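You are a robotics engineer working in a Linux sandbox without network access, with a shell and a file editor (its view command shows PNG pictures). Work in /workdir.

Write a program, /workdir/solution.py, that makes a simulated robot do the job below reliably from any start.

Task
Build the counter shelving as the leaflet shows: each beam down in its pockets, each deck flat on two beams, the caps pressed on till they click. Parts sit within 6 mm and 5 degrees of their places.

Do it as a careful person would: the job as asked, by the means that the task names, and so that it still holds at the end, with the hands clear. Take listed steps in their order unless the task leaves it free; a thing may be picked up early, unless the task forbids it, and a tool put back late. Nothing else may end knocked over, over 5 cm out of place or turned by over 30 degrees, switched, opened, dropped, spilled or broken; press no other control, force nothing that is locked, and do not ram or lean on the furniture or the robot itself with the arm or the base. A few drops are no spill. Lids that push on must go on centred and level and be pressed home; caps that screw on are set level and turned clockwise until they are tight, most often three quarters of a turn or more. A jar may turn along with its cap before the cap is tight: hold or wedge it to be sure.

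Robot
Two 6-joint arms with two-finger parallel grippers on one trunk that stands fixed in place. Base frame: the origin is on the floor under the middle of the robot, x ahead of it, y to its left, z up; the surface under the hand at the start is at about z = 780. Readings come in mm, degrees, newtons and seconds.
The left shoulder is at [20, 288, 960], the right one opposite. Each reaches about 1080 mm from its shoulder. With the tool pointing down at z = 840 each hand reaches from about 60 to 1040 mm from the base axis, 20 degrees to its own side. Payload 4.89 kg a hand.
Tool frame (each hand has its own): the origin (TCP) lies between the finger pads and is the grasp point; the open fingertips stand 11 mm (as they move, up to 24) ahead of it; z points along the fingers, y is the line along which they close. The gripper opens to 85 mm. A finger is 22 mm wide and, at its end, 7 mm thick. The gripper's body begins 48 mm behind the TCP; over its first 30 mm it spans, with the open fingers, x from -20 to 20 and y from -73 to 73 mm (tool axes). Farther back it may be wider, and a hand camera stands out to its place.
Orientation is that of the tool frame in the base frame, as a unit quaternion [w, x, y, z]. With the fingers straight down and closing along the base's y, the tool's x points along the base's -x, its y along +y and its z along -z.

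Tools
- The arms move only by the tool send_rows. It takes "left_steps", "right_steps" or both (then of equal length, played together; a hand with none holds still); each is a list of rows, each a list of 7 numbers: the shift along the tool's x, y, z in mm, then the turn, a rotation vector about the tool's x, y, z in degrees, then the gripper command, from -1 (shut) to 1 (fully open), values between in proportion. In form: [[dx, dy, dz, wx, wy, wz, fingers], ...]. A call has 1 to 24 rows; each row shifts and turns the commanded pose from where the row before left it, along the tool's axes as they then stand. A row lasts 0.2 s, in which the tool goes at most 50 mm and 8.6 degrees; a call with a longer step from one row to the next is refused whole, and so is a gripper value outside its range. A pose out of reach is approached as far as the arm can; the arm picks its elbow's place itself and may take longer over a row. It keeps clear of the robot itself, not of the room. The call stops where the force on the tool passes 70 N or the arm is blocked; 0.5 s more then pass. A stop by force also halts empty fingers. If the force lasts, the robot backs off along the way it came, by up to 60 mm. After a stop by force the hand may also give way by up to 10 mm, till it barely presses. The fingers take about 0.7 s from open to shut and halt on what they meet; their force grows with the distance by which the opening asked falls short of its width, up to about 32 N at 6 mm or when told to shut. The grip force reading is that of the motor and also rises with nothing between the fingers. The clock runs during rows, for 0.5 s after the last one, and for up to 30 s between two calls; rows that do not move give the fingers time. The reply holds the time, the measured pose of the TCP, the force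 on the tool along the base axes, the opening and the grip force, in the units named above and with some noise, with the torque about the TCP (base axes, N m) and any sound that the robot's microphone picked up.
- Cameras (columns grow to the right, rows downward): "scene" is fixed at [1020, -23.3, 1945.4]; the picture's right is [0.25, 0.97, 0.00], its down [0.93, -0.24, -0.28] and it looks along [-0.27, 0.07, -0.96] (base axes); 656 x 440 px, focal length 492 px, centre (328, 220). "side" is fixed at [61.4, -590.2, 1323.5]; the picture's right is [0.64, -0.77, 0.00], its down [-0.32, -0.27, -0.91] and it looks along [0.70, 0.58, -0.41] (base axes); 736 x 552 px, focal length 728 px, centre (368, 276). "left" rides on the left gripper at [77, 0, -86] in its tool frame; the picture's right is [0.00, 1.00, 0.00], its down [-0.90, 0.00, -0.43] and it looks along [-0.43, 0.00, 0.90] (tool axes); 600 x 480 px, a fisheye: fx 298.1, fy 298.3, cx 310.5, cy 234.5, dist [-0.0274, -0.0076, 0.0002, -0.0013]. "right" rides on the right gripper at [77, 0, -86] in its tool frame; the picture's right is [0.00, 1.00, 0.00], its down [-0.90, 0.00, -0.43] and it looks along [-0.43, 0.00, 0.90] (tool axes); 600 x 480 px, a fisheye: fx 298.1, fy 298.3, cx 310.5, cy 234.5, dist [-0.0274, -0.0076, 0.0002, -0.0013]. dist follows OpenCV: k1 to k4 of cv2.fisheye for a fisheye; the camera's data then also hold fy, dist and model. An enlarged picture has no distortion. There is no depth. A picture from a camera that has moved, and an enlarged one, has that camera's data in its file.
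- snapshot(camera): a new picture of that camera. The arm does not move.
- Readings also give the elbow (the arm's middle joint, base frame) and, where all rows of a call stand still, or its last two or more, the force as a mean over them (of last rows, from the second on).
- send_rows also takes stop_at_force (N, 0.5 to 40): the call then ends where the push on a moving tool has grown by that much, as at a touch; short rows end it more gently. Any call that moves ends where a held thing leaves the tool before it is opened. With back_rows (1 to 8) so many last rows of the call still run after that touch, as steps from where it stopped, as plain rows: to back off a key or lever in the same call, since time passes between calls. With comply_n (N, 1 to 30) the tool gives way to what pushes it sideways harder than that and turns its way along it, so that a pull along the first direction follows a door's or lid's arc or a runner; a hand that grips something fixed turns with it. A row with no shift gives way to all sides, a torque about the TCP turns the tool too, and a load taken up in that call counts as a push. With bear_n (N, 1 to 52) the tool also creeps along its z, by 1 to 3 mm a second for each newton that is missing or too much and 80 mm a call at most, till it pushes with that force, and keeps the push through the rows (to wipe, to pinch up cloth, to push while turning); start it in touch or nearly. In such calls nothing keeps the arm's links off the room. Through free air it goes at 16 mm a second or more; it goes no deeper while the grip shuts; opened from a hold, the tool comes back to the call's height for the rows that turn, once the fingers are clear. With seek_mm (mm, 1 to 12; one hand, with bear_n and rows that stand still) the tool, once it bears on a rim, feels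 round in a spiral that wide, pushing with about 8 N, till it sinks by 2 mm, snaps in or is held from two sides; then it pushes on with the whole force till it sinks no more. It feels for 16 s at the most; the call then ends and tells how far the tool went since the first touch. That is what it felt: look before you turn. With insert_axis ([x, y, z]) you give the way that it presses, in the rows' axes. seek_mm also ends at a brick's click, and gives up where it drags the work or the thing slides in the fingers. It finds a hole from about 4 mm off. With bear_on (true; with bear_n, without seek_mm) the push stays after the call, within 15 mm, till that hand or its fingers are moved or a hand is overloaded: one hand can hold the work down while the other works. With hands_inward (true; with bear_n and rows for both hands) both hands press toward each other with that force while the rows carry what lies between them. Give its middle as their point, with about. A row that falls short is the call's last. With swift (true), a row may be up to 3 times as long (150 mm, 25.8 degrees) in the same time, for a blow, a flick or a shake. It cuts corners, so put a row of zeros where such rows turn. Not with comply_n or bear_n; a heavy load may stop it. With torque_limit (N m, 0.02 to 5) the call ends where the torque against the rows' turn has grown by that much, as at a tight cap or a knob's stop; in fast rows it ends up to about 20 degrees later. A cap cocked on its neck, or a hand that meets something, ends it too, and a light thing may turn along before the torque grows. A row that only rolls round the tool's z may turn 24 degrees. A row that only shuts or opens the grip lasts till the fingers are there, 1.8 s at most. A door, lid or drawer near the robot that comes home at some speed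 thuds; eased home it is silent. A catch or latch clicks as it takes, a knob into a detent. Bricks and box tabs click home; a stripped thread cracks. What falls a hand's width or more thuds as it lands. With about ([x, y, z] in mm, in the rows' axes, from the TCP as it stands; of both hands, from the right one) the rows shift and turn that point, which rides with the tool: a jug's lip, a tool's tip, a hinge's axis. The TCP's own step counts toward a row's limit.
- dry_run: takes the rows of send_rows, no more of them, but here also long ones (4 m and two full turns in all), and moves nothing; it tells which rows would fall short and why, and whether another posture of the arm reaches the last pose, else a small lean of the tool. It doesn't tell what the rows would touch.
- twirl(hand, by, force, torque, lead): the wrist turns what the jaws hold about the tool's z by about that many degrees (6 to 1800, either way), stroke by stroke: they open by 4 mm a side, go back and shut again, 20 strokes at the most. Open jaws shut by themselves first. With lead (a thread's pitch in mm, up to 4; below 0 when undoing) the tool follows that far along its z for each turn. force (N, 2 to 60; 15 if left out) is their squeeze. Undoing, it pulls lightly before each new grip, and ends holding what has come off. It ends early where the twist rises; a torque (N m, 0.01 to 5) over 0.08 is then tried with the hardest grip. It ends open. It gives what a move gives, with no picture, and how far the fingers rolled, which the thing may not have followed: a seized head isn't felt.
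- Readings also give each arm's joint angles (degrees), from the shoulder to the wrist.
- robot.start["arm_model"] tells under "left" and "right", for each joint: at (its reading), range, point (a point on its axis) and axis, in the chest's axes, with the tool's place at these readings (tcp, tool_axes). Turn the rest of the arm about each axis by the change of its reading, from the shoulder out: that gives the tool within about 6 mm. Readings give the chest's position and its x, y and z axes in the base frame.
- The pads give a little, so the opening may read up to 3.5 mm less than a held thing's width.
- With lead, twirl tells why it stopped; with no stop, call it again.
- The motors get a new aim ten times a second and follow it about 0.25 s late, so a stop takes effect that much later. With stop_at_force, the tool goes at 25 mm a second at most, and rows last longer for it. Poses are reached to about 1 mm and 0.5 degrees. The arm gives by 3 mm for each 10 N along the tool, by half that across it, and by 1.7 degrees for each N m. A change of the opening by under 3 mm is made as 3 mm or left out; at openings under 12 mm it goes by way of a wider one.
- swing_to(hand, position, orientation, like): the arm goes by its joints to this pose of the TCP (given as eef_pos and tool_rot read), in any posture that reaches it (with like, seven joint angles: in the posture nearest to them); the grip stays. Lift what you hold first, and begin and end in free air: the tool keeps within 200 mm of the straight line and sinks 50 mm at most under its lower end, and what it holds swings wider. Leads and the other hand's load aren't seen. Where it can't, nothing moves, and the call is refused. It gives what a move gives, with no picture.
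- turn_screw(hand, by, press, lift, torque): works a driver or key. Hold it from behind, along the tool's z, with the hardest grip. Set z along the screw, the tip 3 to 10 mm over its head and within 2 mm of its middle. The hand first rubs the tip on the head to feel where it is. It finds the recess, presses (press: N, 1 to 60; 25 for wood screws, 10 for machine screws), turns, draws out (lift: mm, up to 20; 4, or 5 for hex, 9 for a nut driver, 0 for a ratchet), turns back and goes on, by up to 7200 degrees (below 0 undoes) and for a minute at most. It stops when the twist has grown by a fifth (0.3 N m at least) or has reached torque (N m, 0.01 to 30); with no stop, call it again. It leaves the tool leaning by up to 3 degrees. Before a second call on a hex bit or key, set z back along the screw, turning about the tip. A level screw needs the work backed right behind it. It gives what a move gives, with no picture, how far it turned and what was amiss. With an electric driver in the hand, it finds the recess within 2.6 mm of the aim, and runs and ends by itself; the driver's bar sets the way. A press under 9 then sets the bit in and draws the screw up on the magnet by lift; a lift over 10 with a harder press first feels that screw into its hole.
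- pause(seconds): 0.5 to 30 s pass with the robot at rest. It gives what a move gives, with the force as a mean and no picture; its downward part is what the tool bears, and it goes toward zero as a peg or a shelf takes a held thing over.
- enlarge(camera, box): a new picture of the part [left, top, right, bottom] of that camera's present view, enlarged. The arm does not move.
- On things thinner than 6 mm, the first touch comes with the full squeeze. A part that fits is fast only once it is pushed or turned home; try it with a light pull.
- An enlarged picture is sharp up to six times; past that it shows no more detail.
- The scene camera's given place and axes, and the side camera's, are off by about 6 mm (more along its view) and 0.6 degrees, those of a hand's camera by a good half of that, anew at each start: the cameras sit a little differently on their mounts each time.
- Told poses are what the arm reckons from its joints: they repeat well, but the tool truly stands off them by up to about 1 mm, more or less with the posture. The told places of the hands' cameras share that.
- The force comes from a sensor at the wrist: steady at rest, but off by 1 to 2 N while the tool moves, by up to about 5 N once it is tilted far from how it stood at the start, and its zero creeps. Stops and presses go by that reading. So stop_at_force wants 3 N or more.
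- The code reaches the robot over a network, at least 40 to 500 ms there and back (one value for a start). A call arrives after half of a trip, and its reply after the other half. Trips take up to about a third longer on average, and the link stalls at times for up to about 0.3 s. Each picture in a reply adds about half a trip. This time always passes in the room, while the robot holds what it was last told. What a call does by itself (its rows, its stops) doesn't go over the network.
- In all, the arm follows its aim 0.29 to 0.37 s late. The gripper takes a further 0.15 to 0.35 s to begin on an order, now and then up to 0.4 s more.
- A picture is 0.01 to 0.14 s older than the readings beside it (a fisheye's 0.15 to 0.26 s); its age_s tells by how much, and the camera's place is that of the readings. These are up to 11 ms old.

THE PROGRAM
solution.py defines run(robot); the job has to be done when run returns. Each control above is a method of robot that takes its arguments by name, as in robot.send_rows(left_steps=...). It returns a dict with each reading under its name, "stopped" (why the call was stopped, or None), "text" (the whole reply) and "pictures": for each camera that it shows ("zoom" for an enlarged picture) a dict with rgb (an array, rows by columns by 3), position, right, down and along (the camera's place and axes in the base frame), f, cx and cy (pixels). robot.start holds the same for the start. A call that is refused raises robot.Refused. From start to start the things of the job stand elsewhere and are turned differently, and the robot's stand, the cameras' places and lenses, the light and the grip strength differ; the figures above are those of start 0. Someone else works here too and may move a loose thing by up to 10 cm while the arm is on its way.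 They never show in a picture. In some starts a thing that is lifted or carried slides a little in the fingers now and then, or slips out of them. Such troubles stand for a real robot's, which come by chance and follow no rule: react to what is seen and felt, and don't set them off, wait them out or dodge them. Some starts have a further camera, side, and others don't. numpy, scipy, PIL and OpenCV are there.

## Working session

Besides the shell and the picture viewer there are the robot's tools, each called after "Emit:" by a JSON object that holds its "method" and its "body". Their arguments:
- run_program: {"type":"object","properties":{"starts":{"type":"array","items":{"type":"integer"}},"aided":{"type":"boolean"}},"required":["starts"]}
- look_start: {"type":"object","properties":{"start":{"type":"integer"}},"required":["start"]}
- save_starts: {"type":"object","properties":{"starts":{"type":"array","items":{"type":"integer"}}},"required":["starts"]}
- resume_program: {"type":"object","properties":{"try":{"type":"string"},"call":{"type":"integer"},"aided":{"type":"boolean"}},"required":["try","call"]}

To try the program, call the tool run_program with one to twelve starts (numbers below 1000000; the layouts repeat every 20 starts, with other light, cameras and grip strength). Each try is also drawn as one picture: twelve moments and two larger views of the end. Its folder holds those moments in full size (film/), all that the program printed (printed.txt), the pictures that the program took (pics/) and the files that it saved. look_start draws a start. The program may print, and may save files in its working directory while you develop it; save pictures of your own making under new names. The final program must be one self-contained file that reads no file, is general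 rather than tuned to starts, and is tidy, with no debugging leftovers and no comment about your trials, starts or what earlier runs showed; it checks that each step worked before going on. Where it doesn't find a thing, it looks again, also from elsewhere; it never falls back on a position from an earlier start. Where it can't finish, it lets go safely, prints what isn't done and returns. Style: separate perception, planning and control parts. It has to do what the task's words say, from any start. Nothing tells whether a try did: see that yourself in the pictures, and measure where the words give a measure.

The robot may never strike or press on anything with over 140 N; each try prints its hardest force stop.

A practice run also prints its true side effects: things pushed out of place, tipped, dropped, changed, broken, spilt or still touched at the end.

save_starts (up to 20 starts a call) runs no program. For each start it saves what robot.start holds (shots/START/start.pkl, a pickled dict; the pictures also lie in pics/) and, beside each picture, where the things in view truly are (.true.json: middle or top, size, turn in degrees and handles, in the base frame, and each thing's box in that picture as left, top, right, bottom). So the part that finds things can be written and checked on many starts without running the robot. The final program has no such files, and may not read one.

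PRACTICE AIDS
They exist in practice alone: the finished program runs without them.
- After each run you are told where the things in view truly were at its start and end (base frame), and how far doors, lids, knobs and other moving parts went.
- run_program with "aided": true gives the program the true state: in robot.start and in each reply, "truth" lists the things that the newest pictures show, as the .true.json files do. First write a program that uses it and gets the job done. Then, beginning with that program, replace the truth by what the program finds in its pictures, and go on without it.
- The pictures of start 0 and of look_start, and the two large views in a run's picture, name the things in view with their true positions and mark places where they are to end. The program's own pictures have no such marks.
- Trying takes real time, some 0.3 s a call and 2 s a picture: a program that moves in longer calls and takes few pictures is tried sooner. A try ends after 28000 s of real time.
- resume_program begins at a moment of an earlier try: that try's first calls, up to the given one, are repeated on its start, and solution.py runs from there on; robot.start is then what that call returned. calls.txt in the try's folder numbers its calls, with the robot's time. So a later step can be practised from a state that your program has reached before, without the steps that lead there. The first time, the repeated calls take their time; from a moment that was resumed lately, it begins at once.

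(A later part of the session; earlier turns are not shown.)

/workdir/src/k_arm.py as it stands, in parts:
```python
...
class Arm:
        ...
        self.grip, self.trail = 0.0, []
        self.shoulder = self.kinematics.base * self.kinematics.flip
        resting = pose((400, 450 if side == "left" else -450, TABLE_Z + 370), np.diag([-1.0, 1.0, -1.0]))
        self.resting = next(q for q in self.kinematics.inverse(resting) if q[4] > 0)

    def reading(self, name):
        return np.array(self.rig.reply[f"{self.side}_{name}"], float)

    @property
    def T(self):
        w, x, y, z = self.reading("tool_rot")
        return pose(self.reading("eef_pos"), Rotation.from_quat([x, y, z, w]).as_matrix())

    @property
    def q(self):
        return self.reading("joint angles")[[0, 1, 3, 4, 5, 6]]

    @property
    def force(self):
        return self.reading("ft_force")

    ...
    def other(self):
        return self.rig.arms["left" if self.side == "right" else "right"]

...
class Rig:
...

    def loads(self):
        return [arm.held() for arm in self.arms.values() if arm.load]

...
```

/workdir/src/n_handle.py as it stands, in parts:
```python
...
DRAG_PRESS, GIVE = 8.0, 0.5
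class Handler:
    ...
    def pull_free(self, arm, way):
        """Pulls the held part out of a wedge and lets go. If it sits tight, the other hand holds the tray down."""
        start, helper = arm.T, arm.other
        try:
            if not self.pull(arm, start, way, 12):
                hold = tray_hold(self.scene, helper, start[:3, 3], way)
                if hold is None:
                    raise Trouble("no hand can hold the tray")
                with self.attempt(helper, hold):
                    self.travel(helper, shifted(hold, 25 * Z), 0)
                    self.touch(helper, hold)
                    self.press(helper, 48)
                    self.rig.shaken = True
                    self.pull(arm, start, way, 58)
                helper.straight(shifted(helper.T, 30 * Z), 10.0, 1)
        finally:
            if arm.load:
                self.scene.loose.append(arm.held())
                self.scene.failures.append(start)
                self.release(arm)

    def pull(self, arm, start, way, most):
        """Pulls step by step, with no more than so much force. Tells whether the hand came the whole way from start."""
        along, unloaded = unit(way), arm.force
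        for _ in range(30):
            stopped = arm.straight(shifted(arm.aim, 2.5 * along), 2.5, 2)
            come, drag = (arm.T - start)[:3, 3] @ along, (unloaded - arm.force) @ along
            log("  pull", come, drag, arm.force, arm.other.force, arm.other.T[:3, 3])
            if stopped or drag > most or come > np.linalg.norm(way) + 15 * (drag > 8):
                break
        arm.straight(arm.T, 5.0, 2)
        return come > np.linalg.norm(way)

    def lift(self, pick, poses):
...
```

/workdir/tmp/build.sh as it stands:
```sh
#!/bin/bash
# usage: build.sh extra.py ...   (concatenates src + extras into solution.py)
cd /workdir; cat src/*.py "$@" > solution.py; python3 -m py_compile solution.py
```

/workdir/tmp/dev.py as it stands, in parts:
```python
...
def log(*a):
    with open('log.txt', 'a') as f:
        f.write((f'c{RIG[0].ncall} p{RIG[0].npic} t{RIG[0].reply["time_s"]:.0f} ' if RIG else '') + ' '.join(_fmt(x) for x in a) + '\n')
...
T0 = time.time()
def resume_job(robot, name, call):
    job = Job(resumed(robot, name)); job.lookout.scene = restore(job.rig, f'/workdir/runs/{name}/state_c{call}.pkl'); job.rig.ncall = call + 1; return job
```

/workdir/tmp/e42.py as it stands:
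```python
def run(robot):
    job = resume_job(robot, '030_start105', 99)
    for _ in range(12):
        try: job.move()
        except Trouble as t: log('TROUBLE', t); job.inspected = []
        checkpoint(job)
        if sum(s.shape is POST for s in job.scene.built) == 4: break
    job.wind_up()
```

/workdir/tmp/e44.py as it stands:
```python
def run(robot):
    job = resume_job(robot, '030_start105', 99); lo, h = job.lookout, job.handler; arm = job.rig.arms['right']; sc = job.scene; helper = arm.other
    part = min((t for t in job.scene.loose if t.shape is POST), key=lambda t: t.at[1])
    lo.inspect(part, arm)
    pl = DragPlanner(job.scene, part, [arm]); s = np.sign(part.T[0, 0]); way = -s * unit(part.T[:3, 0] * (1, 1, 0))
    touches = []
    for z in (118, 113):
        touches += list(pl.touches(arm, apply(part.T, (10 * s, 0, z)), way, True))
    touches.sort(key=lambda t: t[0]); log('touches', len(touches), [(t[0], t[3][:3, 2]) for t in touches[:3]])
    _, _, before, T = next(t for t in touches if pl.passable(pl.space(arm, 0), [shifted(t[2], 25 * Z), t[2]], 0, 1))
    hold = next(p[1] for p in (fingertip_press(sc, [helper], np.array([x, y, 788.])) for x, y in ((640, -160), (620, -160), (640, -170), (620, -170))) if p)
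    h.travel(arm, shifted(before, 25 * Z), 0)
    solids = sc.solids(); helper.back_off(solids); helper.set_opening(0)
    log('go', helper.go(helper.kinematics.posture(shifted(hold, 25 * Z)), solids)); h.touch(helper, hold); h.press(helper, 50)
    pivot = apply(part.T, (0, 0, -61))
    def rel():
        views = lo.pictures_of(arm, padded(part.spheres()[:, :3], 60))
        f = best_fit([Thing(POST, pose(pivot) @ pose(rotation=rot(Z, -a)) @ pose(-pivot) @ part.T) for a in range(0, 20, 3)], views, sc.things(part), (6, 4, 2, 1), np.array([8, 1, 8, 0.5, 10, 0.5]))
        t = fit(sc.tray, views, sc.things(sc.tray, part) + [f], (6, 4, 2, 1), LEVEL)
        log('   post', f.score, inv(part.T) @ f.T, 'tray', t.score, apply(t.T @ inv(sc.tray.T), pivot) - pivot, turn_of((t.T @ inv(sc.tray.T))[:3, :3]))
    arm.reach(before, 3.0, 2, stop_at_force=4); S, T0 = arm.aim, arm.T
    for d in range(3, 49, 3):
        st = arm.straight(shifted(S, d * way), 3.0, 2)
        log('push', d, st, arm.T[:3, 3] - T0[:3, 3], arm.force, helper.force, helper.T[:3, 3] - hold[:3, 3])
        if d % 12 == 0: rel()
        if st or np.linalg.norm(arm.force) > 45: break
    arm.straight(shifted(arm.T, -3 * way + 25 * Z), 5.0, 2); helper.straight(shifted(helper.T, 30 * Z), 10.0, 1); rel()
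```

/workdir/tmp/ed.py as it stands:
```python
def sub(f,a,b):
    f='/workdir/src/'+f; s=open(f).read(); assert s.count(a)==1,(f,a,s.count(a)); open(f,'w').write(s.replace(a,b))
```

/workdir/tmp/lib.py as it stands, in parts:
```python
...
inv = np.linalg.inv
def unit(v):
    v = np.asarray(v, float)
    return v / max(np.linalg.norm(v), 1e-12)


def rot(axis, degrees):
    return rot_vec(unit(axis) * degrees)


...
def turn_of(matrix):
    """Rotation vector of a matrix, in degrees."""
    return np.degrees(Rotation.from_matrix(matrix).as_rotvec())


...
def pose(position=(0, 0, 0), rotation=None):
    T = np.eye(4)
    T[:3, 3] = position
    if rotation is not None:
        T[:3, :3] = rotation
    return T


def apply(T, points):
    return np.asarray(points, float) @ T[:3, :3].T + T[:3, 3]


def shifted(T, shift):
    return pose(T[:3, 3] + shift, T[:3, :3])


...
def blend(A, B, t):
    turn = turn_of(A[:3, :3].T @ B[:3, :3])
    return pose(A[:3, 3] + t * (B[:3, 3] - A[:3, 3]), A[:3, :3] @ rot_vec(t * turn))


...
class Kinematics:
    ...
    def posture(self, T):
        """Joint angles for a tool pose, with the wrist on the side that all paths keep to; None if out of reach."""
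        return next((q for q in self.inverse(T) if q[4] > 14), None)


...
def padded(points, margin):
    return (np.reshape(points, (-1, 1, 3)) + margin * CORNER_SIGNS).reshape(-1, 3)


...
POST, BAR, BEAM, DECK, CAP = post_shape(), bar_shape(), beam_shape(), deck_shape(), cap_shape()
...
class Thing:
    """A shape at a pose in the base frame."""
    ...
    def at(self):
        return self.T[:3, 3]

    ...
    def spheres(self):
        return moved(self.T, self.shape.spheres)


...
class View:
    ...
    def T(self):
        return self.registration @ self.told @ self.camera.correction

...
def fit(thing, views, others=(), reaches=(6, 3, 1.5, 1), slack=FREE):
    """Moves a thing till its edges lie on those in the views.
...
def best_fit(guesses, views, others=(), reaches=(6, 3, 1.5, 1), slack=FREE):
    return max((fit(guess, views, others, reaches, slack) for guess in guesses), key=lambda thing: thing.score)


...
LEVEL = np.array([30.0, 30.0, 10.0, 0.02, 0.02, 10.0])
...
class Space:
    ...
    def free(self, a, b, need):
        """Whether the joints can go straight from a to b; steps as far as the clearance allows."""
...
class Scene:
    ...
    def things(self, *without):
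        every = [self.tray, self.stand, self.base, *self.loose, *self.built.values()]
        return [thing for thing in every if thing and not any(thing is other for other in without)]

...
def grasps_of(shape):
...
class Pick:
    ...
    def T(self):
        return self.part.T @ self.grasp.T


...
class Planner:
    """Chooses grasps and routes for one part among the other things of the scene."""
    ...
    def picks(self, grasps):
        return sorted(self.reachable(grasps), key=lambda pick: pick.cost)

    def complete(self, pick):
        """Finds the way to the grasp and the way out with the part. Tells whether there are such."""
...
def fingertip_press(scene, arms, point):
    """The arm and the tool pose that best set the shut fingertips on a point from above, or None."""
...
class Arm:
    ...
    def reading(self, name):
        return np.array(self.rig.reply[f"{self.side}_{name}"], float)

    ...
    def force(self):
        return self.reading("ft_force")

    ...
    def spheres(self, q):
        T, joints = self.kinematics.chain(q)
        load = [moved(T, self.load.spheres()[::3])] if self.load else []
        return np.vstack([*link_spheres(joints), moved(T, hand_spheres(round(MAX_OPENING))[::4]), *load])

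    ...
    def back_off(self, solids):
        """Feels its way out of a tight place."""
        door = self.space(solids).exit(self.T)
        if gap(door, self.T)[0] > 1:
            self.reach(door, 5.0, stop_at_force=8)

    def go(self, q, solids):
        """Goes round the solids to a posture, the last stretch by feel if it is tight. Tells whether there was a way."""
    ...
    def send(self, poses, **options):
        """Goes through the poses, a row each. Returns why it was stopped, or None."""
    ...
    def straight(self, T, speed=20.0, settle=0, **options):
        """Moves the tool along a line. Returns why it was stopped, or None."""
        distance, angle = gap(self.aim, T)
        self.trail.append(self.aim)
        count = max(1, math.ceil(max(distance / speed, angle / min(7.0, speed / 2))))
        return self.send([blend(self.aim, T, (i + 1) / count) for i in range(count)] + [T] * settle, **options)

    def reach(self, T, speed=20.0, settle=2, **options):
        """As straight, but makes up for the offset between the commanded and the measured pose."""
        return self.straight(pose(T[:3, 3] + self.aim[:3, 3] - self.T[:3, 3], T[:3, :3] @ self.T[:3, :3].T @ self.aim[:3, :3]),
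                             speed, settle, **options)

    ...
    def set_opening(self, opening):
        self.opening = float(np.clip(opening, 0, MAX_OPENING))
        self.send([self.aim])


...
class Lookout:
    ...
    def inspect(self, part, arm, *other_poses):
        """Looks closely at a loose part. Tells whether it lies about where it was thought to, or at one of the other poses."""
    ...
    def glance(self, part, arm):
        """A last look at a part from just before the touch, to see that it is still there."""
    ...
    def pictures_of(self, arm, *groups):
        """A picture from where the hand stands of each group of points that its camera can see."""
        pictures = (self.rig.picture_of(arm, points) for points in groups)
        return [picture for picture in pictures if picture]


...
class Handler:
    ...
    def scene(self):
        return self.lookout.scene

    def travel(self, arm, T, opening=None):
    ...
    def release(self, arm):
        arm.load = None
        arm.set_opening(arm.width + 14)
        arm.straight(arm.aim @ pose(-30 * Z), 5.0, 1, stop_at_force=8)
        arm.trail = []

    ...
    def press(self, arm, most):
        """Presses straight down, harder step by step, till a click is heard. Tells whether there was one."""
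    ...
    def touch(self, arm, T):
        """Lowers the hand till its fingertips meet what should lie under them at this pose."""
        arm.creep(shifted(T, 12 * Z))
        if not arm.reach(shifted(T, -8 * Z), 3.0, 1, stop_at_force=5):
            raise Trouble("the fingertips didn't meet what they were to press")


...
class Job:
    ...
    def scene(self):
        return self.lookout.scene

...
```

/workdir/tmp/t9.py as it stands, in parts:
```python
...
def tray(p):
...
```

```bash
cd /workdir; python3 - <<'E'
s=open('tmp/e44.py').read()
s=s.replace("    touches = []\n","    pv = apply(part.T, (0, 0, -61)); part.T = pose(pv) @ pose(rotation=rot(X, 2.6)) @ pose(-pv) @ part.T; log(apply(part.T, 125 * Z))\n    touches = []\n")
s=s.replace("touches.sort(key=lambda t: t[0])","touches.sort(key=lambda t: t[0] + 30 * t[3][2, 2])")
s=s.replace("range(3, 49, 3)","range(3, 70, 3)")
open('tmp/e44.py','w').write(s)
E
tmp/build.sh tmp/dev.py tmp/e44.py
```

```text
(no output)
```

Emit:
{"method": "resume_program", "body": {"try": "030_start105", "call": 99}}

```text
start 105: the program ran to its end; ended at 341 s after 59 calls; force stops 0; side effects: none; picture: runs/037_start105/film.png
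truly, at the start (base frame, mm): shelving post middle [855.0, -207.0, 913.0], turned -53.0 degrees; shelving post middle [972.0, -381.0, 787.0], turned 8.0 degrees; shelving post middle [865.0, -397.0, 798.0], turned -2.0 degrees; shelving post middle [978.0, -168.0, 789.0], turned 28.0 degrees; shelving beam middle [780.0, -280.0, 799.0], turned -90.0 degrees; shelving beam middle [747.0, -280.0, 799.0], turned -90.0 degrees; shelving beam middle [714.0, -280.0, 799.0], turned -90.0 degrees; shelving beam middle [681.0, -280.0, 799.0], turned -90.0 degrees; shelving beam middle [648.0, -280.0, 799.0], turned -90.0 degrees; shelving beam middle [615.0, -280.0, 799.0], turned -90.0 degrees; shelving deck middle [626.0, 381.0, 806.0], turned -78.0 degrees; shelving deck middle [765.0, 375.0, 806.0], turned -90.0 degrees; shelving deck middle [958.0, 402.0, 803.0], turned -7.0 degrees; post cap middle [606.0, 224.0, 797.0], turned -3.0 degrees; post cap middle [700.0, 232.0, 797.0], turned -90.0 degrees; post cap middle [635.0, -132.0, 797.0], turned -90.0 degrees
truly, at the end (base frame, mm): shelving post middle [701.0, 159.0, 921.0], turned -91.0 degrees; shelving post middle [698.0, -61.0, 921.0], turned 89.0 degrees; shelving post middle [866.0, -398.0, 795.0], turned 0.0 degrees; shelving post middle [979.0, -168.0, 789.0], turned 28.0 degrees; shelving beam middle [780.0, -280.0, 799.0], turned -90.0 degrees; shelving beam middle [747.0, -280.0, 799.0], turned -90.0 degrees; shelving beam middle [714.0, -280.0, 799.0], turned -90.0 degrees; shelving beam middle [681.0, -280.0, 799.0], turned -90.0 degrees; shelving beam middle [648.0, -280.0, 799.0], turned -90.0 degrees; shelving beam middle [615.0, -280.0, 799.0], turned -90.0 degrees; shelving deck middle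 [626.0, 381.0, 806.0], turned -78.0 degrees; shelving deck middle [765.0, 375.0, 806.0], turned -90.0 degrees; shelving deck middle [958.0, 402.0, 803.0], turned -7.0 degrees; post cap middle [606.0, 224.0, 797.0], turned -3.0 degrees; post cap middle [700.0, 232.0, 797.0], turned -90.0 degrees; post cap middle [635.0, -132.0, 797.0], turned -90.0 degrees
```

```bash
cd /workdir; grep -v "  press" runs/037_start105/log.txt | cut -c1-220
```

```text
c106 p2 t247 inspect post [866.9 -395.9 798.1] [0.70 0.69 0.67] [[0.53 0.52] [0.53 0.76] [0.54 0.67]]
c106 p2 t247 [866.8 -520.6 787.2]
c106 p2 t247 touches 31 [[8.00 [0.46 -0.34 -0.82]] [8.00 [0.49 -0.30 -0.82]] [8.00 [0.51 -0.26 -0.82]]]
c113 p2 t274 go True
c128 p2 t300 push 3 None [-3.30 0.40 0.60] [-0.30 2.00 0.70] [-11.7 10.2 50.6] [-0.10 -0.30 -0.36]
c129 p2 t302 push 6 None [-4.50 0.50 0.40] [4.80 1.00 0.80] [-11.8 10.5 50.9] [-0.10 -0.40 -0.36]
c130 p2 t303 push 9 None [-5.90 0.40 1.20] [9.30 1.50 0.80] [-11.9 10.1 50.8] [-0.10 -0.40 -0.36]
c131 p2 t304 push 12 None [-7.50 0.10 2.80] [14.0 1.40 1.70] [-12.1 10.5 51.1] [-0.10 -0.40 -0.36]
c132 p3 t304    post 0.53 [0.79 0.02 -3.67 -0.01 0.95 -0.00] tray 0.00 [0.00 0.00 -0.00] [-0.00 -0.00 0.00]
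c133 p3 t306 push 15 None [-8.30 -0.10 2.80] [21.2 -0.40 2.10] [-12.5 10.6 51.2] [-0.10 -0.40 -0.36]
c134 p3 t308 push 18 None [-9.90 -0.10 3.40] [26.8 -0.30 2.90] [-12.8 10.4 51.5] [-0.10 -0.40 -0.36]
c135 p3 t310 push 21 None [-14.9 -0.20 7.10] [20.0 0.10 10.4] [-12.0 10.1 50.7] [-0.20 -0.40 -0.36]
c136 p3 t311 push 24 None [-20.6 0.20 7.30] [9.20 1.00 10.8] [-11.5 9.60 50.2] [-0.20 -0.40 -0.36]
c137 p4 t311    post 0.45 [-0.54 -0.00 -3.13 -0.00 1.02 -0.00] tray 0.00 [0.00 0.00 -0.00] [-0.00 -0.00 0.00]
c138 p4 t313 push 27 None [-21.0 0.30 7.80] [18.0 -0.30 10.2] [-12.0 9.70 50.7] [-0.20 -0.40 -0.36]
c139 p4 t315 push 30 None [-22.2 0.30 8.60] [23.4 -0.70 10.5] [-12.2 10.0 50.9] [-0.20 -0.40 -0.36]
c140 p4 t316 push 33 None [-29.5 0.50 9.70] [9.30 1.70 15.2] [-11.0 9.40 50.1] [-0.30 -0.40 -0.36]
c141 p4 t318 push 36 None [-32.8 0.20 10.0] [9.00 2.00 15.2] [-11.3 9.40 49.8] [-0.30 -0.50 -0.36]
c142 p5 t318    post 0.40 [2.56 0.01 -0.44 -0.00 -1.51 -0.00] tray 0.00 [0.00 0.00 -0.00] [-0.00 -0.00 0.00]
c143 p5 t320 push 39 None [-35.7 0.50 9.50] [9.10 1.30 15.2] [-11.1 9.20 49.9] [-0.20 -0.50 -0.36]
c144 p5 t321 push 42 None [-38.4 0.10 9.40] [8.10 1.40 14.9] [-11.4 9.20 50.0] [-0.20 -0.50 -0.36]
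c145 p5 t323 push 45 None [-41.5 0.40 9.60] [8.70 2.00 14.1] [-11.0 9.10 50.1] [-0.20 -0.50 -0.36]
c146 p5 t324 push 48 None [-47.8 0.20 6.90] [-3.70 2.80 13.5] [-10.9 9.50 50.0] [-0.20 -0.50 -0.36]
c147 p6 t324    post 0.14 [-6.72 -0.02 1.33 -0.01 -6.78 0.37] tray 0.00 [0.00 0.00 -0.00] [-0.00 -0.00 0.00]
c148 p6 t326 push 51 None [-51.4 0.20 0.40] [0.20 1.60 0.50] [-12.0 10.2 51.4] [-0.20 -0.50 -0.36]
c149 p6 t328 push 54 None [-53.9 0.60 0.10] [0.70 1.30 0.90] [-11.8 9.70 50.5] [-0.20 -0.50 -0.36]
c150 p6 t330 push 57 None [-56.9 0.70 0.60] [0.60 1.90 -0.20] [-11.5 9.70 50.5] [-0.20 -0.60 -0.36]
c151 p6 t331 push 60 None [-59.6 0.50 0.30] [-0.10 1.80 0.60] [-11.4 9.40 50.4] [-0.10 -0.60 -0.36]
c152 p7 t331    post 0.44 [0.20 -0.01 -2.38 0.00 3.16 -0.00] tray 0.00 [0.00 0.00 -0.00] [-0.00 -0.00 0.00]
c153 p7 t333 push 63 None [-63.3 0.40 0.50] [0.10 2.10 0.40] [-11.3 9.50 50.7] [-0.10 -0.60 -0.36]
c154 p7 t335 push 66 None [-65.5 0.50 0.60] [-0.20 2.40 0.20] [-11.3 9.40 50.6] [-0.10 -0.60 -0.36]
c155 p7 t336 push 69 None [-68.9 0.00 0.70] [0.50 2.40 0.40] [-11.1 9.20 50.5] [-0.10 -0.60 -0.36]
c158 p8 t341    post 0.38 [-0.31 0.01 0.74 -0.01 0.08 0.00] tray 0.00 [0.00 0.00 -0.00] [-0.00 -0.00 0.00]
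```

```bash
cd /workdir; cat > tmp/e45.py <<'E'
def run(robot):
    job = resume_job(robot, '030_start105', 99); lo, h = job.lookout, job.handler; arm = job.rig.arms['right']; sc = job.scene; helper = arm.other
    part = min((t for t in job.scene.loose if t.shape is POST), key=lambda t: t.at[1])
    lo.inspect(part, arm)
    pl = Planner(job.scene, part, [arm]); picks = pl.picks(grasps_of(POST))
    for p in picks[:8]: pl.complete(p)
    pick = next(p for p in picks if p.back is not None and p.grasp.width == 20 and p.T[2, 2] < -0.99)
    h.travel(arm, shifted(pick.T, pick.back), pick.opening); lo.glance(part, arm); T = pick.T
    arm.reach(shifted(T, 28 * unit(pick.back)), 14.0); arm.reach(T, 5.0, stop_at_force=6); arm.set_opening(0)
    log('shut', arm.width, arm.force); S = arm.aim; T0 = arm.T; along = unit(part.T[:3, 2] * (1, 1, 0))
    hold = next(p[1] for p in (fingertip_press(sc, [helper], np.array([x, y, 788.])) for x, y in ((640, -160), (620, -160), (640, -170), (620, -170))) if p)
    solids = sc.solids(); helper.back_off(solids); helper.set_opening(0)
    log('go', helper.go(helper.kinematics.posture(shifted(hold, 25 * Z)), solids)); h.touch(helper, hold); h.press(helper, 50)
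    pivot, axis = apply(part.T, (0, 0, -61)), np.cross(along, Z)
    def rel():
        views = lo.pictures_of(arm, padded(part.spheres()[:, :3], 60))
        f = best_fit([Thing(POST, shifted(part.T, a * along)) for a in range(0, 20, 3)], views, sc.things(part), (6, 4, 2, 1), np.array([8, 3, 8, 2, 10, 0.5]))
        log('   post', f.score, inv(part.T) @ f.T)
    pull = 6.0
    for k in range(44):
        a = 7 * (1 if k % 2 else -1) - 1
        G = pose(pivot + pull * along + 0.4 * a * Z) @ pose(rotation=rot(axis, a)) @ pose(-pivot) @ S
        st = arm.send([blend(arm.aim, G, t) for t in (0.33, 0.67, 1, 1)])
        drag = -arm.force @ along; pull += np.clip(0.4 * (40 - drag), -3, 3)
        log('rock', k, st, arm.T[:3, 3] - T0[:3, 3], turn_of((arm.T @ inv(T0))[:3, :3])[0], arm.force, arm.reading('wrist_torque')[0], arm.width, helper.force[2], helper.T[:3, 3] - hold[:3, 3])
        if k % 8 == 7: rel()
        if st or (arm.T - T0)[:3, 3] @ along > 28: break
    arm.straight(arm.T, 5.0, 2); h.release(arm); helper.straight(shifted(helper.T, 30 * Z), 10.0, 1); rel()
E
tmp/build.sh tmp/dev.py tmp/e45.py
```

```text
(no output)
```

Emit:
{"method": "resume_program", "body": {"try": "030_start105", "call": 99}}

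```text
start 105: the program ran to its end; ended at 385 s after 85 calls; force stops 0; side effects: none; picture: runs/038_start105/film.png
truly, at the start (base frame, mm): shelving post middle [855.0, -207.0, 913.0], turned -53.0 degrees; shelving post middle [972.0, -381.0, 787.0], turned 8.0 degrees; shelving post middle [865.0, -397.0, 798.0], turned -2.0 degrees; shelving post middle [978.0, -168.0, 789.0], turned 28.0 degrees; shelving beam middle [780.0, -280.0, 799.0], turned -90.0 degrees; shelving beam middle [747.0, -280.0, 799.0], turned -90.0 degrees; shelving beam middle [714.0, -280.0, 799.0], turned -90.0 degrees; shelving beam middle [681.0, -280.0, 799.0], turned -90.0 degrees; shelving beam middle [648.0, -280.0, 799.0], turned -90.0 degrees; shelving beam middle [615.0, -280.0, 799.0], turned -90.0 degrees; shelving deck middle [626.0, 381.0, 806.0], turned -78.0 degrees; shelving deck middle [765.0, 375.0, 806.0], turned -90.0 degrees; shelving deck middle [958.0, 402.0, 803.0], turned -7.0 degrees; post cap middle [606.0, 224.0, 797.0], turned -3.0 degrees; post cap middle [700.0, 232.0, 797.0], turned -90.0 degrees; post cap middle [635.0, -132.0, 797.0], turned -90.0 degrees
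truly, at the end (base frame, mm): shelving post middle [709.0, 153.0, 921.0], turned -92.0 degrees; shelving post middle [701.0, -67.0, 921.0], turned 88.0 degrees; shelving post middle [862.0, -409.0, 795.0], turned -1.0 degrees; shelving post middle [979.0, -168.0, 789.0], turned 28.0 degrees; shelving beam middle [779.0, -288.0, 799.0], turned -91.0 degrees; shelving beam middle [746.0, -287.0, 799.0], turned -91.0 degrees; shelving beam middle [713.0, -286.0, 799.0], turned -91.0 degrees; shelving beam middle [680.0, -286.0, 799.0], turned -91.0 degrees; shelving beam middle [647.0, -285.0, 799.0], turned -91.0 degrees; shelving beam middle [614.0, -284.0, 799.0], turned -91.0 degrees; shelving deck middle [639.0, 376.0, 806.0], turned -79.0 degrees; shelving deck middle [778.0, 367.0, 806.0], turned -91.0 degrees; shelving deck middle [970.0, 394.0, 803.0], turned -5.0 degrees; post cap middle [616.0, 220.0, 797.0], turned -4.0 degrees; post cap middle [710.0, 226.0, 797.0], turned -91.0 degrees; post cap middle [637.0, -137.0, 797.0], turned -91.0 degrees
```

```bash
cd /workdir; grep -v "  press" runs/038_start105/log.txt | cut -c1-220
```

```text
c106 p2 t247 inspect post [866.9 -395.9 798.1] [0.70 0.68 0.67] [[0.61 0.49] [0.63 0.64] [0.63 0.61]]
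c110 p3 t260 glance 0.78 120.7 [-0.03 -0.75 -0.11] 0.06
c113 p3 t266 shut 19.9 [-1.00 0.20 0.90]
c117 p3 t278 go True
c131 p3 t300 rock 0 None [-0.20 -3.00 -1.90] 8.43 [-1.80 9.70 14.0] 0.20 19.9 50.0 [0.00 0.40 -0.46]
c132 p3 t302 rock 1 None [0.20 0.60 -0.30] -4.78 [9.40 15.8 -17.1] 0.38 19.9 51.5 [0.10 0.40 -0.36]
c133 p3 t303 rock 2 None [0.00 -5.70 -1.50] 8.76 [0.50 17.8 13.4] 0.39 19.9 49.7 [0.00 0.40 -0.46]
c134 p3 t305 rock 3 None [-0.10 -2.90 0.20] -4.38 [9.70 22.1 -17.9] 0.40 19.9 53.5 [0.10 0.30 -0.36]
c135 p3 t307 rock 4 None [0.00 -9.50 -1.30] 9.09 [0.90 21.9 14.4] 0.52 19.9 51.8 [0.00 0.30 -0.46]
c136 p3 t308 rock 5 None [0.00 -5.70 -0.40] -3.97 [8.30 26.6 -18.1] 0.74 19.9 53.5 [0.10 0.20 -0.36]
c137 p3 t310 rock 6 None [0.20 -10.7 -0.20] 9.17 [-0.90 35.1 15.3] 0.31 19.9 51.2 [0.00 0.10 -0.46]
c138 p3 t312 rock 7 None [-3.70 -12.7 -0.20] -4.05 [-3.30 23.1 -14.1] 0.66 19.9 51.6 [0.70 -1.80 -0.36]
c139 p4 t312    post 0.67 [-3.78 -0.46 7.60 0.63 -0.99 0.01]
c140 p4 t314 rock 8 None [-3.40 -17.5 -0.40] 9.25 [-13.1 30.3 19.1] 0.48 19.9 49.6 [0.70 -1.80 -0.36]
c141 p4 t316 rock 9 None [-3.70 -13.4 -0.10] -3.32 [-3.30 36.9 -15.2] 0.97 19.9 51.5 [0.80 -1.90 -0.36]
c142 p4 t317 rock 10 None [-3.50 -17.7 -0.90] 9.74 [-11.8 40.8 19.0] 0.47 19.9 49.4 [0.70 -2.00 -0.36]
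c143 p4 t319 rock 11 None [-3.40 -13.6 -0.30] -3.08 [-4.30 38.2 -14.4] 1.08 19.9 50.9 [0.80 -2.00 -0.36]
c144 p4 t321 rock 12 None [-3.20 -18.2 -0.60] 9.74 [-11.8 40.7 18.9] 0.47 19.9 49.4 [0.80 -2.10 -0.36]
c145 p4 t322 rock 13 None [-3.40 -13.7 -0.20] -3.08 [-3.20 38.8 -14.6] 1.06 19.9 51.2 [0.90 -2.20 -0.36]
c146 p4 t324 rock 14 None [-3.30 -18.7 -0.50] 9.82 [-11.4 39.4 19.3] 0.62 19.9 49.3 [0.80 -2.20 -0.36]
c147 p4 t326 rock 15 None [-3.50 -14.2 -0.10] -3.08 [-3.70 40.6 -14.6] 1.00 19.9 51.3 [0.90 -2.30 -0.36]
c148 p5 t326    post 0.68 [-3.62 -0.54 8.59 0.63 -0.88 0.00]
c149 p5 t328 rock 16 None [-3.40 -18.7 -0.60] 9.74 [-11.5 40.5 19.4] 0.52 19.9 49.2 [0.90 -2.50 -0.16]
c150 p5 t330 rock 17 None [-3.50 -14.6 -0.20] -3.08 [-3.20 37.7 -14.5] 1.17 19.9 51.2 [1.00 -2.60 -0.16]
c151 p5 t331 rock 18 None [-3.40 -19.0 -0.50] 9.41 [-12.2 41.3 20.1] 0.50 19.9 48.9 [0.90 -2.60 -0.16]
c152 p5 t333 rock 19 None [-3.40 -14.8 0.10] -3.08 [-2.80 39.4 -13.7] 0.89 19.9 51.1 [1.00 -2.70 -0.16]
c153 p5 t335 rock 20 None [-3.30 -19.2 -0.50] 9.41 [-12.0 40.8 19.9] 0.35 19.9 49.0 [1.00 -2.70 -0.16]
c154 p5 t336 rock 21 None [-3.70 -14.8 0.20] -3.08 [-3.60 38.2 -13.6] 0.99 19.9 50.9 [1.10 -2.80 -0.16]
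c155 p5 t338 rock 22 None [-3.40 -19.5 -0.50] 9.58 [-12.0 40.0 19.2] 0.60 19.9 49.0 [1.00 -2.80 -0.16]
c156 p5 t340 rock 23 None [-3.60 -15.1 0.00] -3.08 [-4.00 39.2 -14.7] 1.04 19.9 50.8 [1.10 -2.90 -0.16]
c157 p6 t340    post 0.69 [-3.38 -0.51 9.59 0.61 -0.80 0.00]
c158 p6 t342 rock 24 None [-3.40 -19.7 -0.20] 9.74 [-11.5 40.4 18.8] 0.50 19.9 49.3 [1.00 -3.00 -0.16]
c159 p6 t343 rock 25 None [-3.50 -15.4 0.10] -3.08 [-2.30 38.7 -14.3] 0.95 19.9 50.9 [0.90 -3.10 -0.36]
c160 p6 t345 rock 26 None [-3.50 -20.0 -0.50] 9.74 [-11.0 40.2 19.5] 0.54 19.9 48.8 [0.80 -3.10 -0.36]
c161 p6 t347 rock 27 None [-3.50 -15.9 0.20] -3.08 [-3.80 40.1 -14.6] 1.00 19.9 50.6 [0.90 -3.20 -0.36]
c162 p6 t348 rock 28 None [-3.50 -20.2 -0.50] 9.41 [-12.0 40.5 20.2] 0.40 19.9 48.9 [0.90 -3.20 -0.36]
c163 p6 t350 rock 29 None [-3.60 -15.8 0.20] -3.08 [-3.60 39.5 -13.9] 0.97 19.9 50.8 [0.90 -3.30 -0.36]
c164 p6 t352 rock 30 None [-3.40 -20.4 -0.50] 9.66 [-12.0 38.2 18.4] 0.65 19.9 48.7 [0.90 -3.30 -0.36]
c165 p6 t354 rock 31 None [-3.50 -16.2 0.20] -3.16 [-4.20 39.6 -15.0] 0.96 19.9 50.7 [1.00 -3.40 -0.36]
c166 p7 t354    post 0.66 [-3.47 -0.35 10.5 0.62 -0.86 0.00]
c167 p7 t356 rock 32 None [-3.30 -20.9 -0.40] 9.58 [-11.5 40.4 19.0] 0.61 19.9 48.6 [0.90 -3.50 -0.36]
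c168 p7 t357 rock 33 None [-3.40 -16.3 0.10] -3.24 [-3.50 39.6 -14.4] 0.98 19.9 50.6 [1.00 -3.50 -0.36]
c169 p7 t359 rock 34 None [-3.40 -20.9 -0.50] 9.58 [-11.6 39.2 19.0] 0.57 19.9 48.7 [0.90 -3.60 -0.36]
c170 p7 t361 rock 35 None [-3.60 -16.8 0.20] -3.08 [-2.20 38.9 -15.0] 1.06 19.9 50.4 [1.00 -3.60 -0.36]
c171 p7 t362 rock 36 None [-3.30 -21.2 -0.20] 9.66 [-11.9 41.1 20.6] 0.51 19.9 48.6 [1.10 -4.00 -0.26]
c172 p7 t364 rock 37 None [-3.50 -17.1 0.20] -3.24 [-3.30 40.5 -14.8] 0.86 19.9 50.4 [1.10 -4.00 -0.26]
c173 p7 t366 rock 38 None [-3.40 -21.4 -0.30] 9.66 [-11.8 37.5 19.8] 0.72 19.9 48.4 [1.10 -4.10 -0.26]
c174 p7 t367 rock 39 None [-3.50 -17.1 0.10] -3.24 [-3.60 39.5 -14.7] 1.02 19.9 50.6 [1.20 -4.20 -0.26]
c175 p8 t367    post 0.67 [-3.61 -0.34 11.5 0.59 -0.87 0.00]
c176 p8 t370 rock 40 None [-3.40 -21.8 -0.10] 9.82 [-12.6 39.8 19.5] 0.72 19.9 48.6 [1.10 -4.20 -0.26]
c177 p8 t371 rock 41 None [-3.70 -17.4 -0.10] -3.00 [-3.20 40.9 -14.5] 0.88 19.9 50.4 [1.20 -4.30 -0.26]
c178 p8 t373 rock 42 None [-3.20 -22.0 -0.40] 9.82 [-11.8 38.3 17.9] 0.60 19.9 48.5 [1.10 -4.30 -0.26]
c179 p8 t375 rock 43 None [-3.50 -17.5 0.30] -3.16 [-3.80 39.7 -13.9] 0.98 19.9 50.3 [1.20 -4.40 -0.26]
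c184 p9 t384    post 0.72 [-3.75 -0.68 12.1 0.94 -1.18 -0.00]
```

```bash
cd /workdir; python3 - <<'E'
s=open('tmp/e45.py').read()
s=s.replace("a = 7 * (1 if k % 2 else -1) - 1","a = 4 * (1 if k % 2 else -1)")
s=s.replace("0.4 * a * Z","3.0 * a * Z").replace("(40 - drag)","(34 - drag)").replace("range(44)","range(64)").replace("helper.force[2]","helper.force")
s=s.replace("log('   post', f.score, inv(part.T) @ f.T)","t = fit(sc.tray, views, sc.things(sc.tray, part) + [f], (8, 6, 4, 2, 1), LEVEL); log('   post', f.score, inv(part.T) @ f.T, 'tray', t.score, apply(t.T @ inv(sc.tray.T), pivot) - pivot)")
open('tmp/e45.py','w').write(s)
E
tmp/build.sh tmp/dev.py tmp/e45.py
```

```text
(no output)
```

Emit:
{"method": "resume_program", "body": {"try": "030_start105", "call": 99}}

```text
start 105: the program ran to its end; ended at 420 s after 108 calls; force stops 0; side effects: post is still touched; picture: runs/039_start105/film.png
truly, at the start (base frame, mm): shelving post middle [855.0, -207.0, 913.0], turned -53.0 degrees; shelving post middle [972.0, -381.0, 787.0], turned 8.0 degrees; shelving post middle [865.0, -397.0, 798.0], turned -2.0 degrees; shelving post middle [978.0, -168.0, 789.0], turned 28.0 degrees; shelving beam middle [780.0, -280.0, 799.0], turned -90.0 degrees; shelving beam middle [747.0, -280.0, 799.0], turned -90.0 degrees; shelving beam middle [714.0, -280.0, 799.0], turned -90.0 degrees; shelving beam middle [681.0, -280.0, 799.0], turned -90.0 degrees; shelving beam middle [648.0, -280.0, 799.0], turned -90.0 degrees; shelving beam middle [615.0, -280.0, 799.0], turned -90.0 degrees; shelving deck middle [626.0, 381.0, 806.0], turned -78.0 degrees; shelving deck middle [765.0, 375.0, 806.0], turned -90.0 degrees; shelving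 deck middle [958.0, 402.0, 803.0], turned -7.0 degrees; post cap middle [606.0, 224.0, 797.0], turned -3.0 degrees; post cap middle [700.0, 232.0, 797.0], turned -90.0 degrees; post cap middle [635.0, -132.0, 797.0], turned -90.0 degrees
truly, at the end (base frame, mm): shelving post middle [707.0, 152.0, 921.0], turned -92.0 degrees; shelving post middle [700.0, -68.0, 921.0], turned 88.0 degrees; shelving post middle [862.0, -410.0, 795.0], turned -1.0 degrees; shelving post middle [979.0, -169.0, 789.0], turned 29.0 degrees; shelving beam middle [778.0, -289.0, 799.0], turned -91.0 degrees; shelving beam middle [745.0, -288.0, 799.0], turned -91.0 degrees; shelving beam middle [712.0, -287.0, 799.0], turned -91.0 degrees; shelving beam middle [679.0, -287.0, 799.0], turned -91.0 degrees; shelving beam middle [646.0, -286.0, 799.0], turned -91.0 degrees; shelving beam middle [613.0, -285.0, 799.0], turned -91.0 degrees; shelving deck middle [637.0, 375.0, 806.0], turned -79.0 degrees; shelving deck middle [776.0, 367.0, 806.0], turned -91.0 degrees; shelving deck middle [968.0, 394.0, 803.0], turned -5.0 degrees; post cap middle [614.0, 219.0, 797.0], turned -4.0 degrees; post cap middle [708.0, 225.0, 797.0], turned -91.0 degrees; post cap middle [636.0, -138.0, 797.0], turned -91.0 degrees
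```

```bash
cd /workdir; grep -v "  press" runs/039_start105/log.txt | cut -d' ' -f4- | cut -c1-170 | awk 'NR<22 || /post/ || NR%8<2'
```

```text
inspect post [866.9 -395.9 798.1] [0.69 0.68 0.66] [[0.86 0.51] [0.88 0.72] [0.62 176.7]]
glance 0.79 121.1 [0.16 -0.57 -0.00] 0.08
shut 19.9 [-1.90 -0.10 0.30]
go True
rock 0 None [0.10 -1.50 -2.10] 4.46 [-1.40 11.1 21.6] 0.31 19.9 [-9.90 9.40 49.9] [0.40 -0.70 -0.26]
rock 1 None [0.00 0.60 2.60] -3.08 [13.1 17.6 -26.5] 0.14 19.9 [-15.5 11.9 54.7] [0.30 -0.80 0.24]
rock 2 None [0.20 -3.60 -1.00] 4.95 [-2.10 21.8 24.6] 0.42 19.9 [-10.0 7.20 51.2] [0.40 -0.90 -0.36]
rock 3 None [-0.20 -3.40 3.20] -2.84 [12.4 21.3 -27.1] 0.17 19.9 [-14.5 9.30 53.8] [0.40 -0.90 -0.06]
rock 4 None [-0.10 -8.90 -0.30] 5.43 [-2.80 24.5 24.2] 0.58 19.9 [-9.50 6.40 50.8] [0.40 -1.00 -0.26]
rock 5 None [-0.10 -6.90 2.70] -2.11 [10.6 29.3 -27.5] 0.49 19.9 [-14.4 9.20 53.4] [0.30 -1.10 0.04]
rock 6 None [0.00 -9.70 -0.10] 5.27 [-3.90 33.1 26.5] 0.53 19.9 [-8.90 5.70 49.6] [0.30 -1.20 -0.36]
rock 7 None [-3.40 -12.3 0.90] -2.27 [-0.50 21.0 -27.1] 0.51 19.9 [-11.4 1.60 51.2] [0.40 -3.30 -0.36]
   post 0.67 [-3.72 0.07 7.02 0.24 -0.76 0.00] tray 0.51 [-3.47 -7.53 -0.13]
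rock 8 None [-3.40 -15.3 0.30] 5.11 [-12.9 27.3 29.9] 0.48 19.9 [-6.90 -0.50 48.2] [0.40 -3.30 -0.36]
rock 9 None [-3.60 -13.0 0.90] -1.62 [3.40 32.2 -25.8] 0.93 19.9 [-11.3 1.70 51.5] [0.50 -3.40 -0.36]
rock 10 None [-3.30 -15.7 -0.20] 5.51 [-13.9 34.6 28.9] 0.58 19.9 [-6.70 -1.30 48.1] [0.40 -3.40 -0.36]
rock 11 None [-3.50 -13.1 1.10] -1.78 [1.90 33.8 -26.7] 0.75 19.9 [-10.8 0.70 51.1] [0.50 -3.50 -0.36]
rock 12 None [-3.30 -15.8 0.00] 5.51 [-14.1 33.7 29.2] 0.61 19.9 [-6.50 -1.90 47.8] [0.40 -3.50 -0.36]
rock 13 None [-3.60 -13.3 1.00] -1.78 [1.90 34.6 -27.1] 0.77 19.9 [-10.6 0.10 51.1] [0.60 -3.60 -0.36]
rock 14 None [-3.20 -16.1 0.00] 5.51 [-14.4 33.6 30.2] 0.64 19.9 [-6.30 -2.50 47.8] [0.50 -3.70 -0.36]
rock 15 None [-3.30 -13.5 0.90] -1.78 [1.50 34.2 -26.1] 0.70 19.9 [-10.3 0.10 50.8] [0.60 -3.70 -0.36]
   post 0.67 [-3.64 -0.06 7.72 0.34 -0.71 0.01] tray 0.51 [-3.41 -7.81 -0.05]
rock 17 None [-3.40 -14.0 0.80] -1.70 [1.80 33.1 -25.4] 0.88 19.9 [-10.3 -0.40 50.7] [0.60 -3.80 -0.26]
rock 18 None [-3.30 -16.4 -0.20] 5.59 [-14.4 34.8 29.9] 0.59 19.9 [-6.00 -3.10 47.7] [0.50 -3.80 -0.26]
   post 0.67 [-3.76 -0.30 8.71 0.31 -0.69 0.00] tray 0.52 [-3.66 -8.44 -0.27]
rock 24 None [-3.50 -17.3 0.50] 5.35 [-15.0 33.4 30.7] 0.69 19.9 [-5.30 -4.40 47.3] [0.60 -4.20 -0.26]
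rock 25 None [-3.40 -14.7 1.00] -1.70 [1.70 34.1 -25.2] 0.68 19.9 [-9.40 -2.20 50.4] [0.70 -4.30 -0.26]
   post 0.66 [-3.71 -0.14 9.66 0.39 -0.69 0.00] tray 0.51 [-3.36 -8.97 -0.34]
rock 32 None [-3.30 -18.1 0.20] 5.35 [-14.6 34.1 31.9] 0.58 19.9 [-4.90 -5.80 46.9] [0.50 -4.70 -0.26]
rock 39 None [-3.40 -16.5 0.50] -1.70 [0.50 34.9 -24.4] 0.72 19.9 [-8.60 -4.50 50.0] [0.90 -5.20 -0.26]
   post 0.66 [-3.50 -0.15 10.6 0.31 -0.73 0.00] tray 0.52 [-3.20 -9.57 -0.37]
rock 46 None [-3.30 -19.7 -0.70] 5.51 [-15.0 33.9 31.5] 0.66 19.9 [-4.00 -8.00 46.7] [0.90 -5.50 -0.26]
rock 47 None [-3.40 -17.4 0.40] -1.78 [0.80 33.7 -23.7] 0.55 19.9 [-7.70 -5.50 49.7] [1.00 -5.60 -0.26]
   post 0.65 [-3.70 -0.15 11.7 0.26 -0.74 0.01] tray 0.51 [-3.30 -10.2 -0.59]
rock 53 None [-3.50 -17.9 0.40] -1.78 [1.00 33.6 -25.1] 0.76 19.9 [-7.70 -6.30 49.7] [1.10 -5.60 -0.16]
rock 54 None [-3.60 -20.6 -1.00] 5.51 [-14.5 34.5 30.1] 0.67 19.9 [-3.50 -8.60 46.6] [1.00 -5.60 -0.16]
   post 0.66 [-3.66 0.21 12.4 0.30 -0.76 0.00] tray 0.50 [-3.07 -10.6 -0.46]
rock 60 None [-3.60 -21.1 -1.00] 5.67 [-14.2 34.3 30.6] 0.64 19.9 [-3.10 -9.80 46.4] [1.00 -5.80 -0.16]
rock 61 None [-3.60 -19.0 0.20] -1.95 [1.70 34.0 -24.5] 0.63 19.9 [-7.20 -7.40 49.5] [1.20 -5.90 -0.16]
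   post 0.66 [-3.74 0.05 13.5 0.31 -0.82 0.00] tray 0.51 [-3.43 -11.5 -0.18]
   post 0.72 [-3.86 -1.07 13.1 1.11 -0.95 0.01] tray 0.50 [-3.48 -11.0 -0.25]
```

```bash
cd /workdir/tmp; python3 - <<'E'
from ed import sub
sub('n_handle.py','''            if not self.pull(arm, start, way, 12):''','''            if not self.pull(arm, start, way, 12, 20):''')
sub('n_handle.py','''self.pull(arm, start, way, 58)''','''self.pull(arm, start, way, 46, 600)''')
sub('n_handle.py','''    def pull(self, arm, start, way, most):
        """Pulls step by step, with no more than so much force. Tells whether the hand came the whole way from start."""
        along, unloaded = unit(way), arm.force
        for _ in range(30):
            stopped = arm.straight(shifted(arm.aim, 2.5 * along), 2.5, 2)
            come, drag = (arm.T - start)[:3, 3] @ along, (unloaded - arm.force) @ along
            log("  pull", come, drag, arm.force, arm.other.force, arm.other.T[:3, 3])
            if stopped or drag > most or come > np.linalg.norm(way) + 15 * (drag > 8):
                break
        arm.straight(arm.T, 5.0, 2)
        return come > np.linalg.norm(way)
''','''    def pull(self, arm, start, way, most, patience):
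        """Pulls steadily with up to so much force, for so many seconds at most. Tells whether the part came free."""
        along, unloaded, until = unit(way), arm.force, self.rig.time + patience
        left, drag = np.linalg.norm(way), 0.0
        while self.rig.time < until and (left > 0 or drag > 8 and left > -30):
            step = np.clip(GIVE * (most - drag), 0, 2.5)
            if arm.straight(shifted(arm.aim, step * along), 2.5, 2 if step > 1.5 else 16):
                break
            left, drag = (way - (arm.T - start)[:3, 3]) @ along, (unloaded - arm.force) @ along
            log("  pull", left, drag, arm.force, arm.other.force, arm.other.T[:3, 3])
        arm.straight(arm.T, 5.0, 2)
        return left <= 0 and drag <= 8
''')
sub('k_arm.py','''    def loads(self):''','''    @property
    def time(self):
        return self.reply["time_s"]

    def loads(self):''')
E
cd ..; sed -i 's/range(12)/range(8)/' tmp/e42.py; tmp/build.sh tmp/dev.py tmp/e42.py
```

```text
(no output)
```

Emit:
{"method": "resume_program", "body": {"try": "030_start105", "call": 99}}

```text
start 105: the program ran to its end; ended at 830 s after 222 calls; force stops 0; side effects: none; picture: runs/040_start105/film.png
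truly, at the start (base frame, mm): shelving post middle [855.0, -207.0, 913.0], turned -53.0 degrees; shelving post middle [972.0, -381.0, 787.0], turned 8.0 degrees; shelving post middle [865.0, -397.0, 798.0], turned -2.0 degrees; shelving post middle [978.0, -168.0, 789.0], turned 28.0 degrees; shelving beam middle [780.0, -280.0, 799.0], turned -90.0 degrees; shelving beam middle [747.0, -280.0, 799.0], turned -90.0 degrees; shelving beam middle [714.0, -280.0, 799.0], turned -90.0 degrees; shelving beam middle [681.0, -280.0, 799.0], turned -90.0 degrees; shelving beam middle [648.0, -280.0, 799.0], turned -90.0 degrees; shelving beam middle [615.0, -280.0, 799.0], turned -90.0 degrees; shelving deck middle [626.0, 381.0, 806.0], turned -78.0 degrees; shelving deck middle [765.0, 375.0, 806.0], turned -90.0 degrees; shelving deck middle [958.0, 402.0, 803.0], turned -7.0 degrees; post cap middle [606.0, 224.0, 797.0], turned -3.0 degrees; post cap middle [700.0, 232.0, 797.0], turned -90.0 degrees; post cap middle [635.0, -132.0, 797.0], turned -90.0 degrees
truly, at the end (base frame, mm): shelving post middle [702.0, 154.0, 921.0], turned -91.0 degrees; shelving post middle [698.0, -66.0, 921.0], turned 89.0 degrees; shelving post middle [622.0, 155.0, 921.0], turned 89.0 degrees; shelving post middle [617.0, -65.0, 921.0], turned 89.0 degrees; shelving beam middle [778.0, -286.0, 799.0], turned -90.0 degrees; shelving beam middle [745.0, -286.0, 799.0], turned -90.0 degrees; shelving beam middle [712.0, -285.0, 799.0], turned -90.0 degrees; shelving beam middle [679.0, -285.0, 799.0], turned -90.0 degrees; shelving beam middle [646.0, -285.0, 799.0], turned -90.0 degrees; shelving beam middle [613.0, -285.0, 799.0], turned -90.0 degrees; shelving deck middle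 [629.0, 376.0, 806.0], turned -78.0 degrees; shelving deck middle [768.0, 369.0, 806.0], turned -90.0 degrees; shelving deck middle [961.0, 398.0, 803.0], turned -5.0 degrees; post cap middle [608.0, 219.0, 797.0], turned -3.0 degrees; post cap middle [702.0, 227.0, 797.0], turned -90.0 degrees; post cap middle [634.0, -137.0, 797.0], turned -91.0 degrees
```

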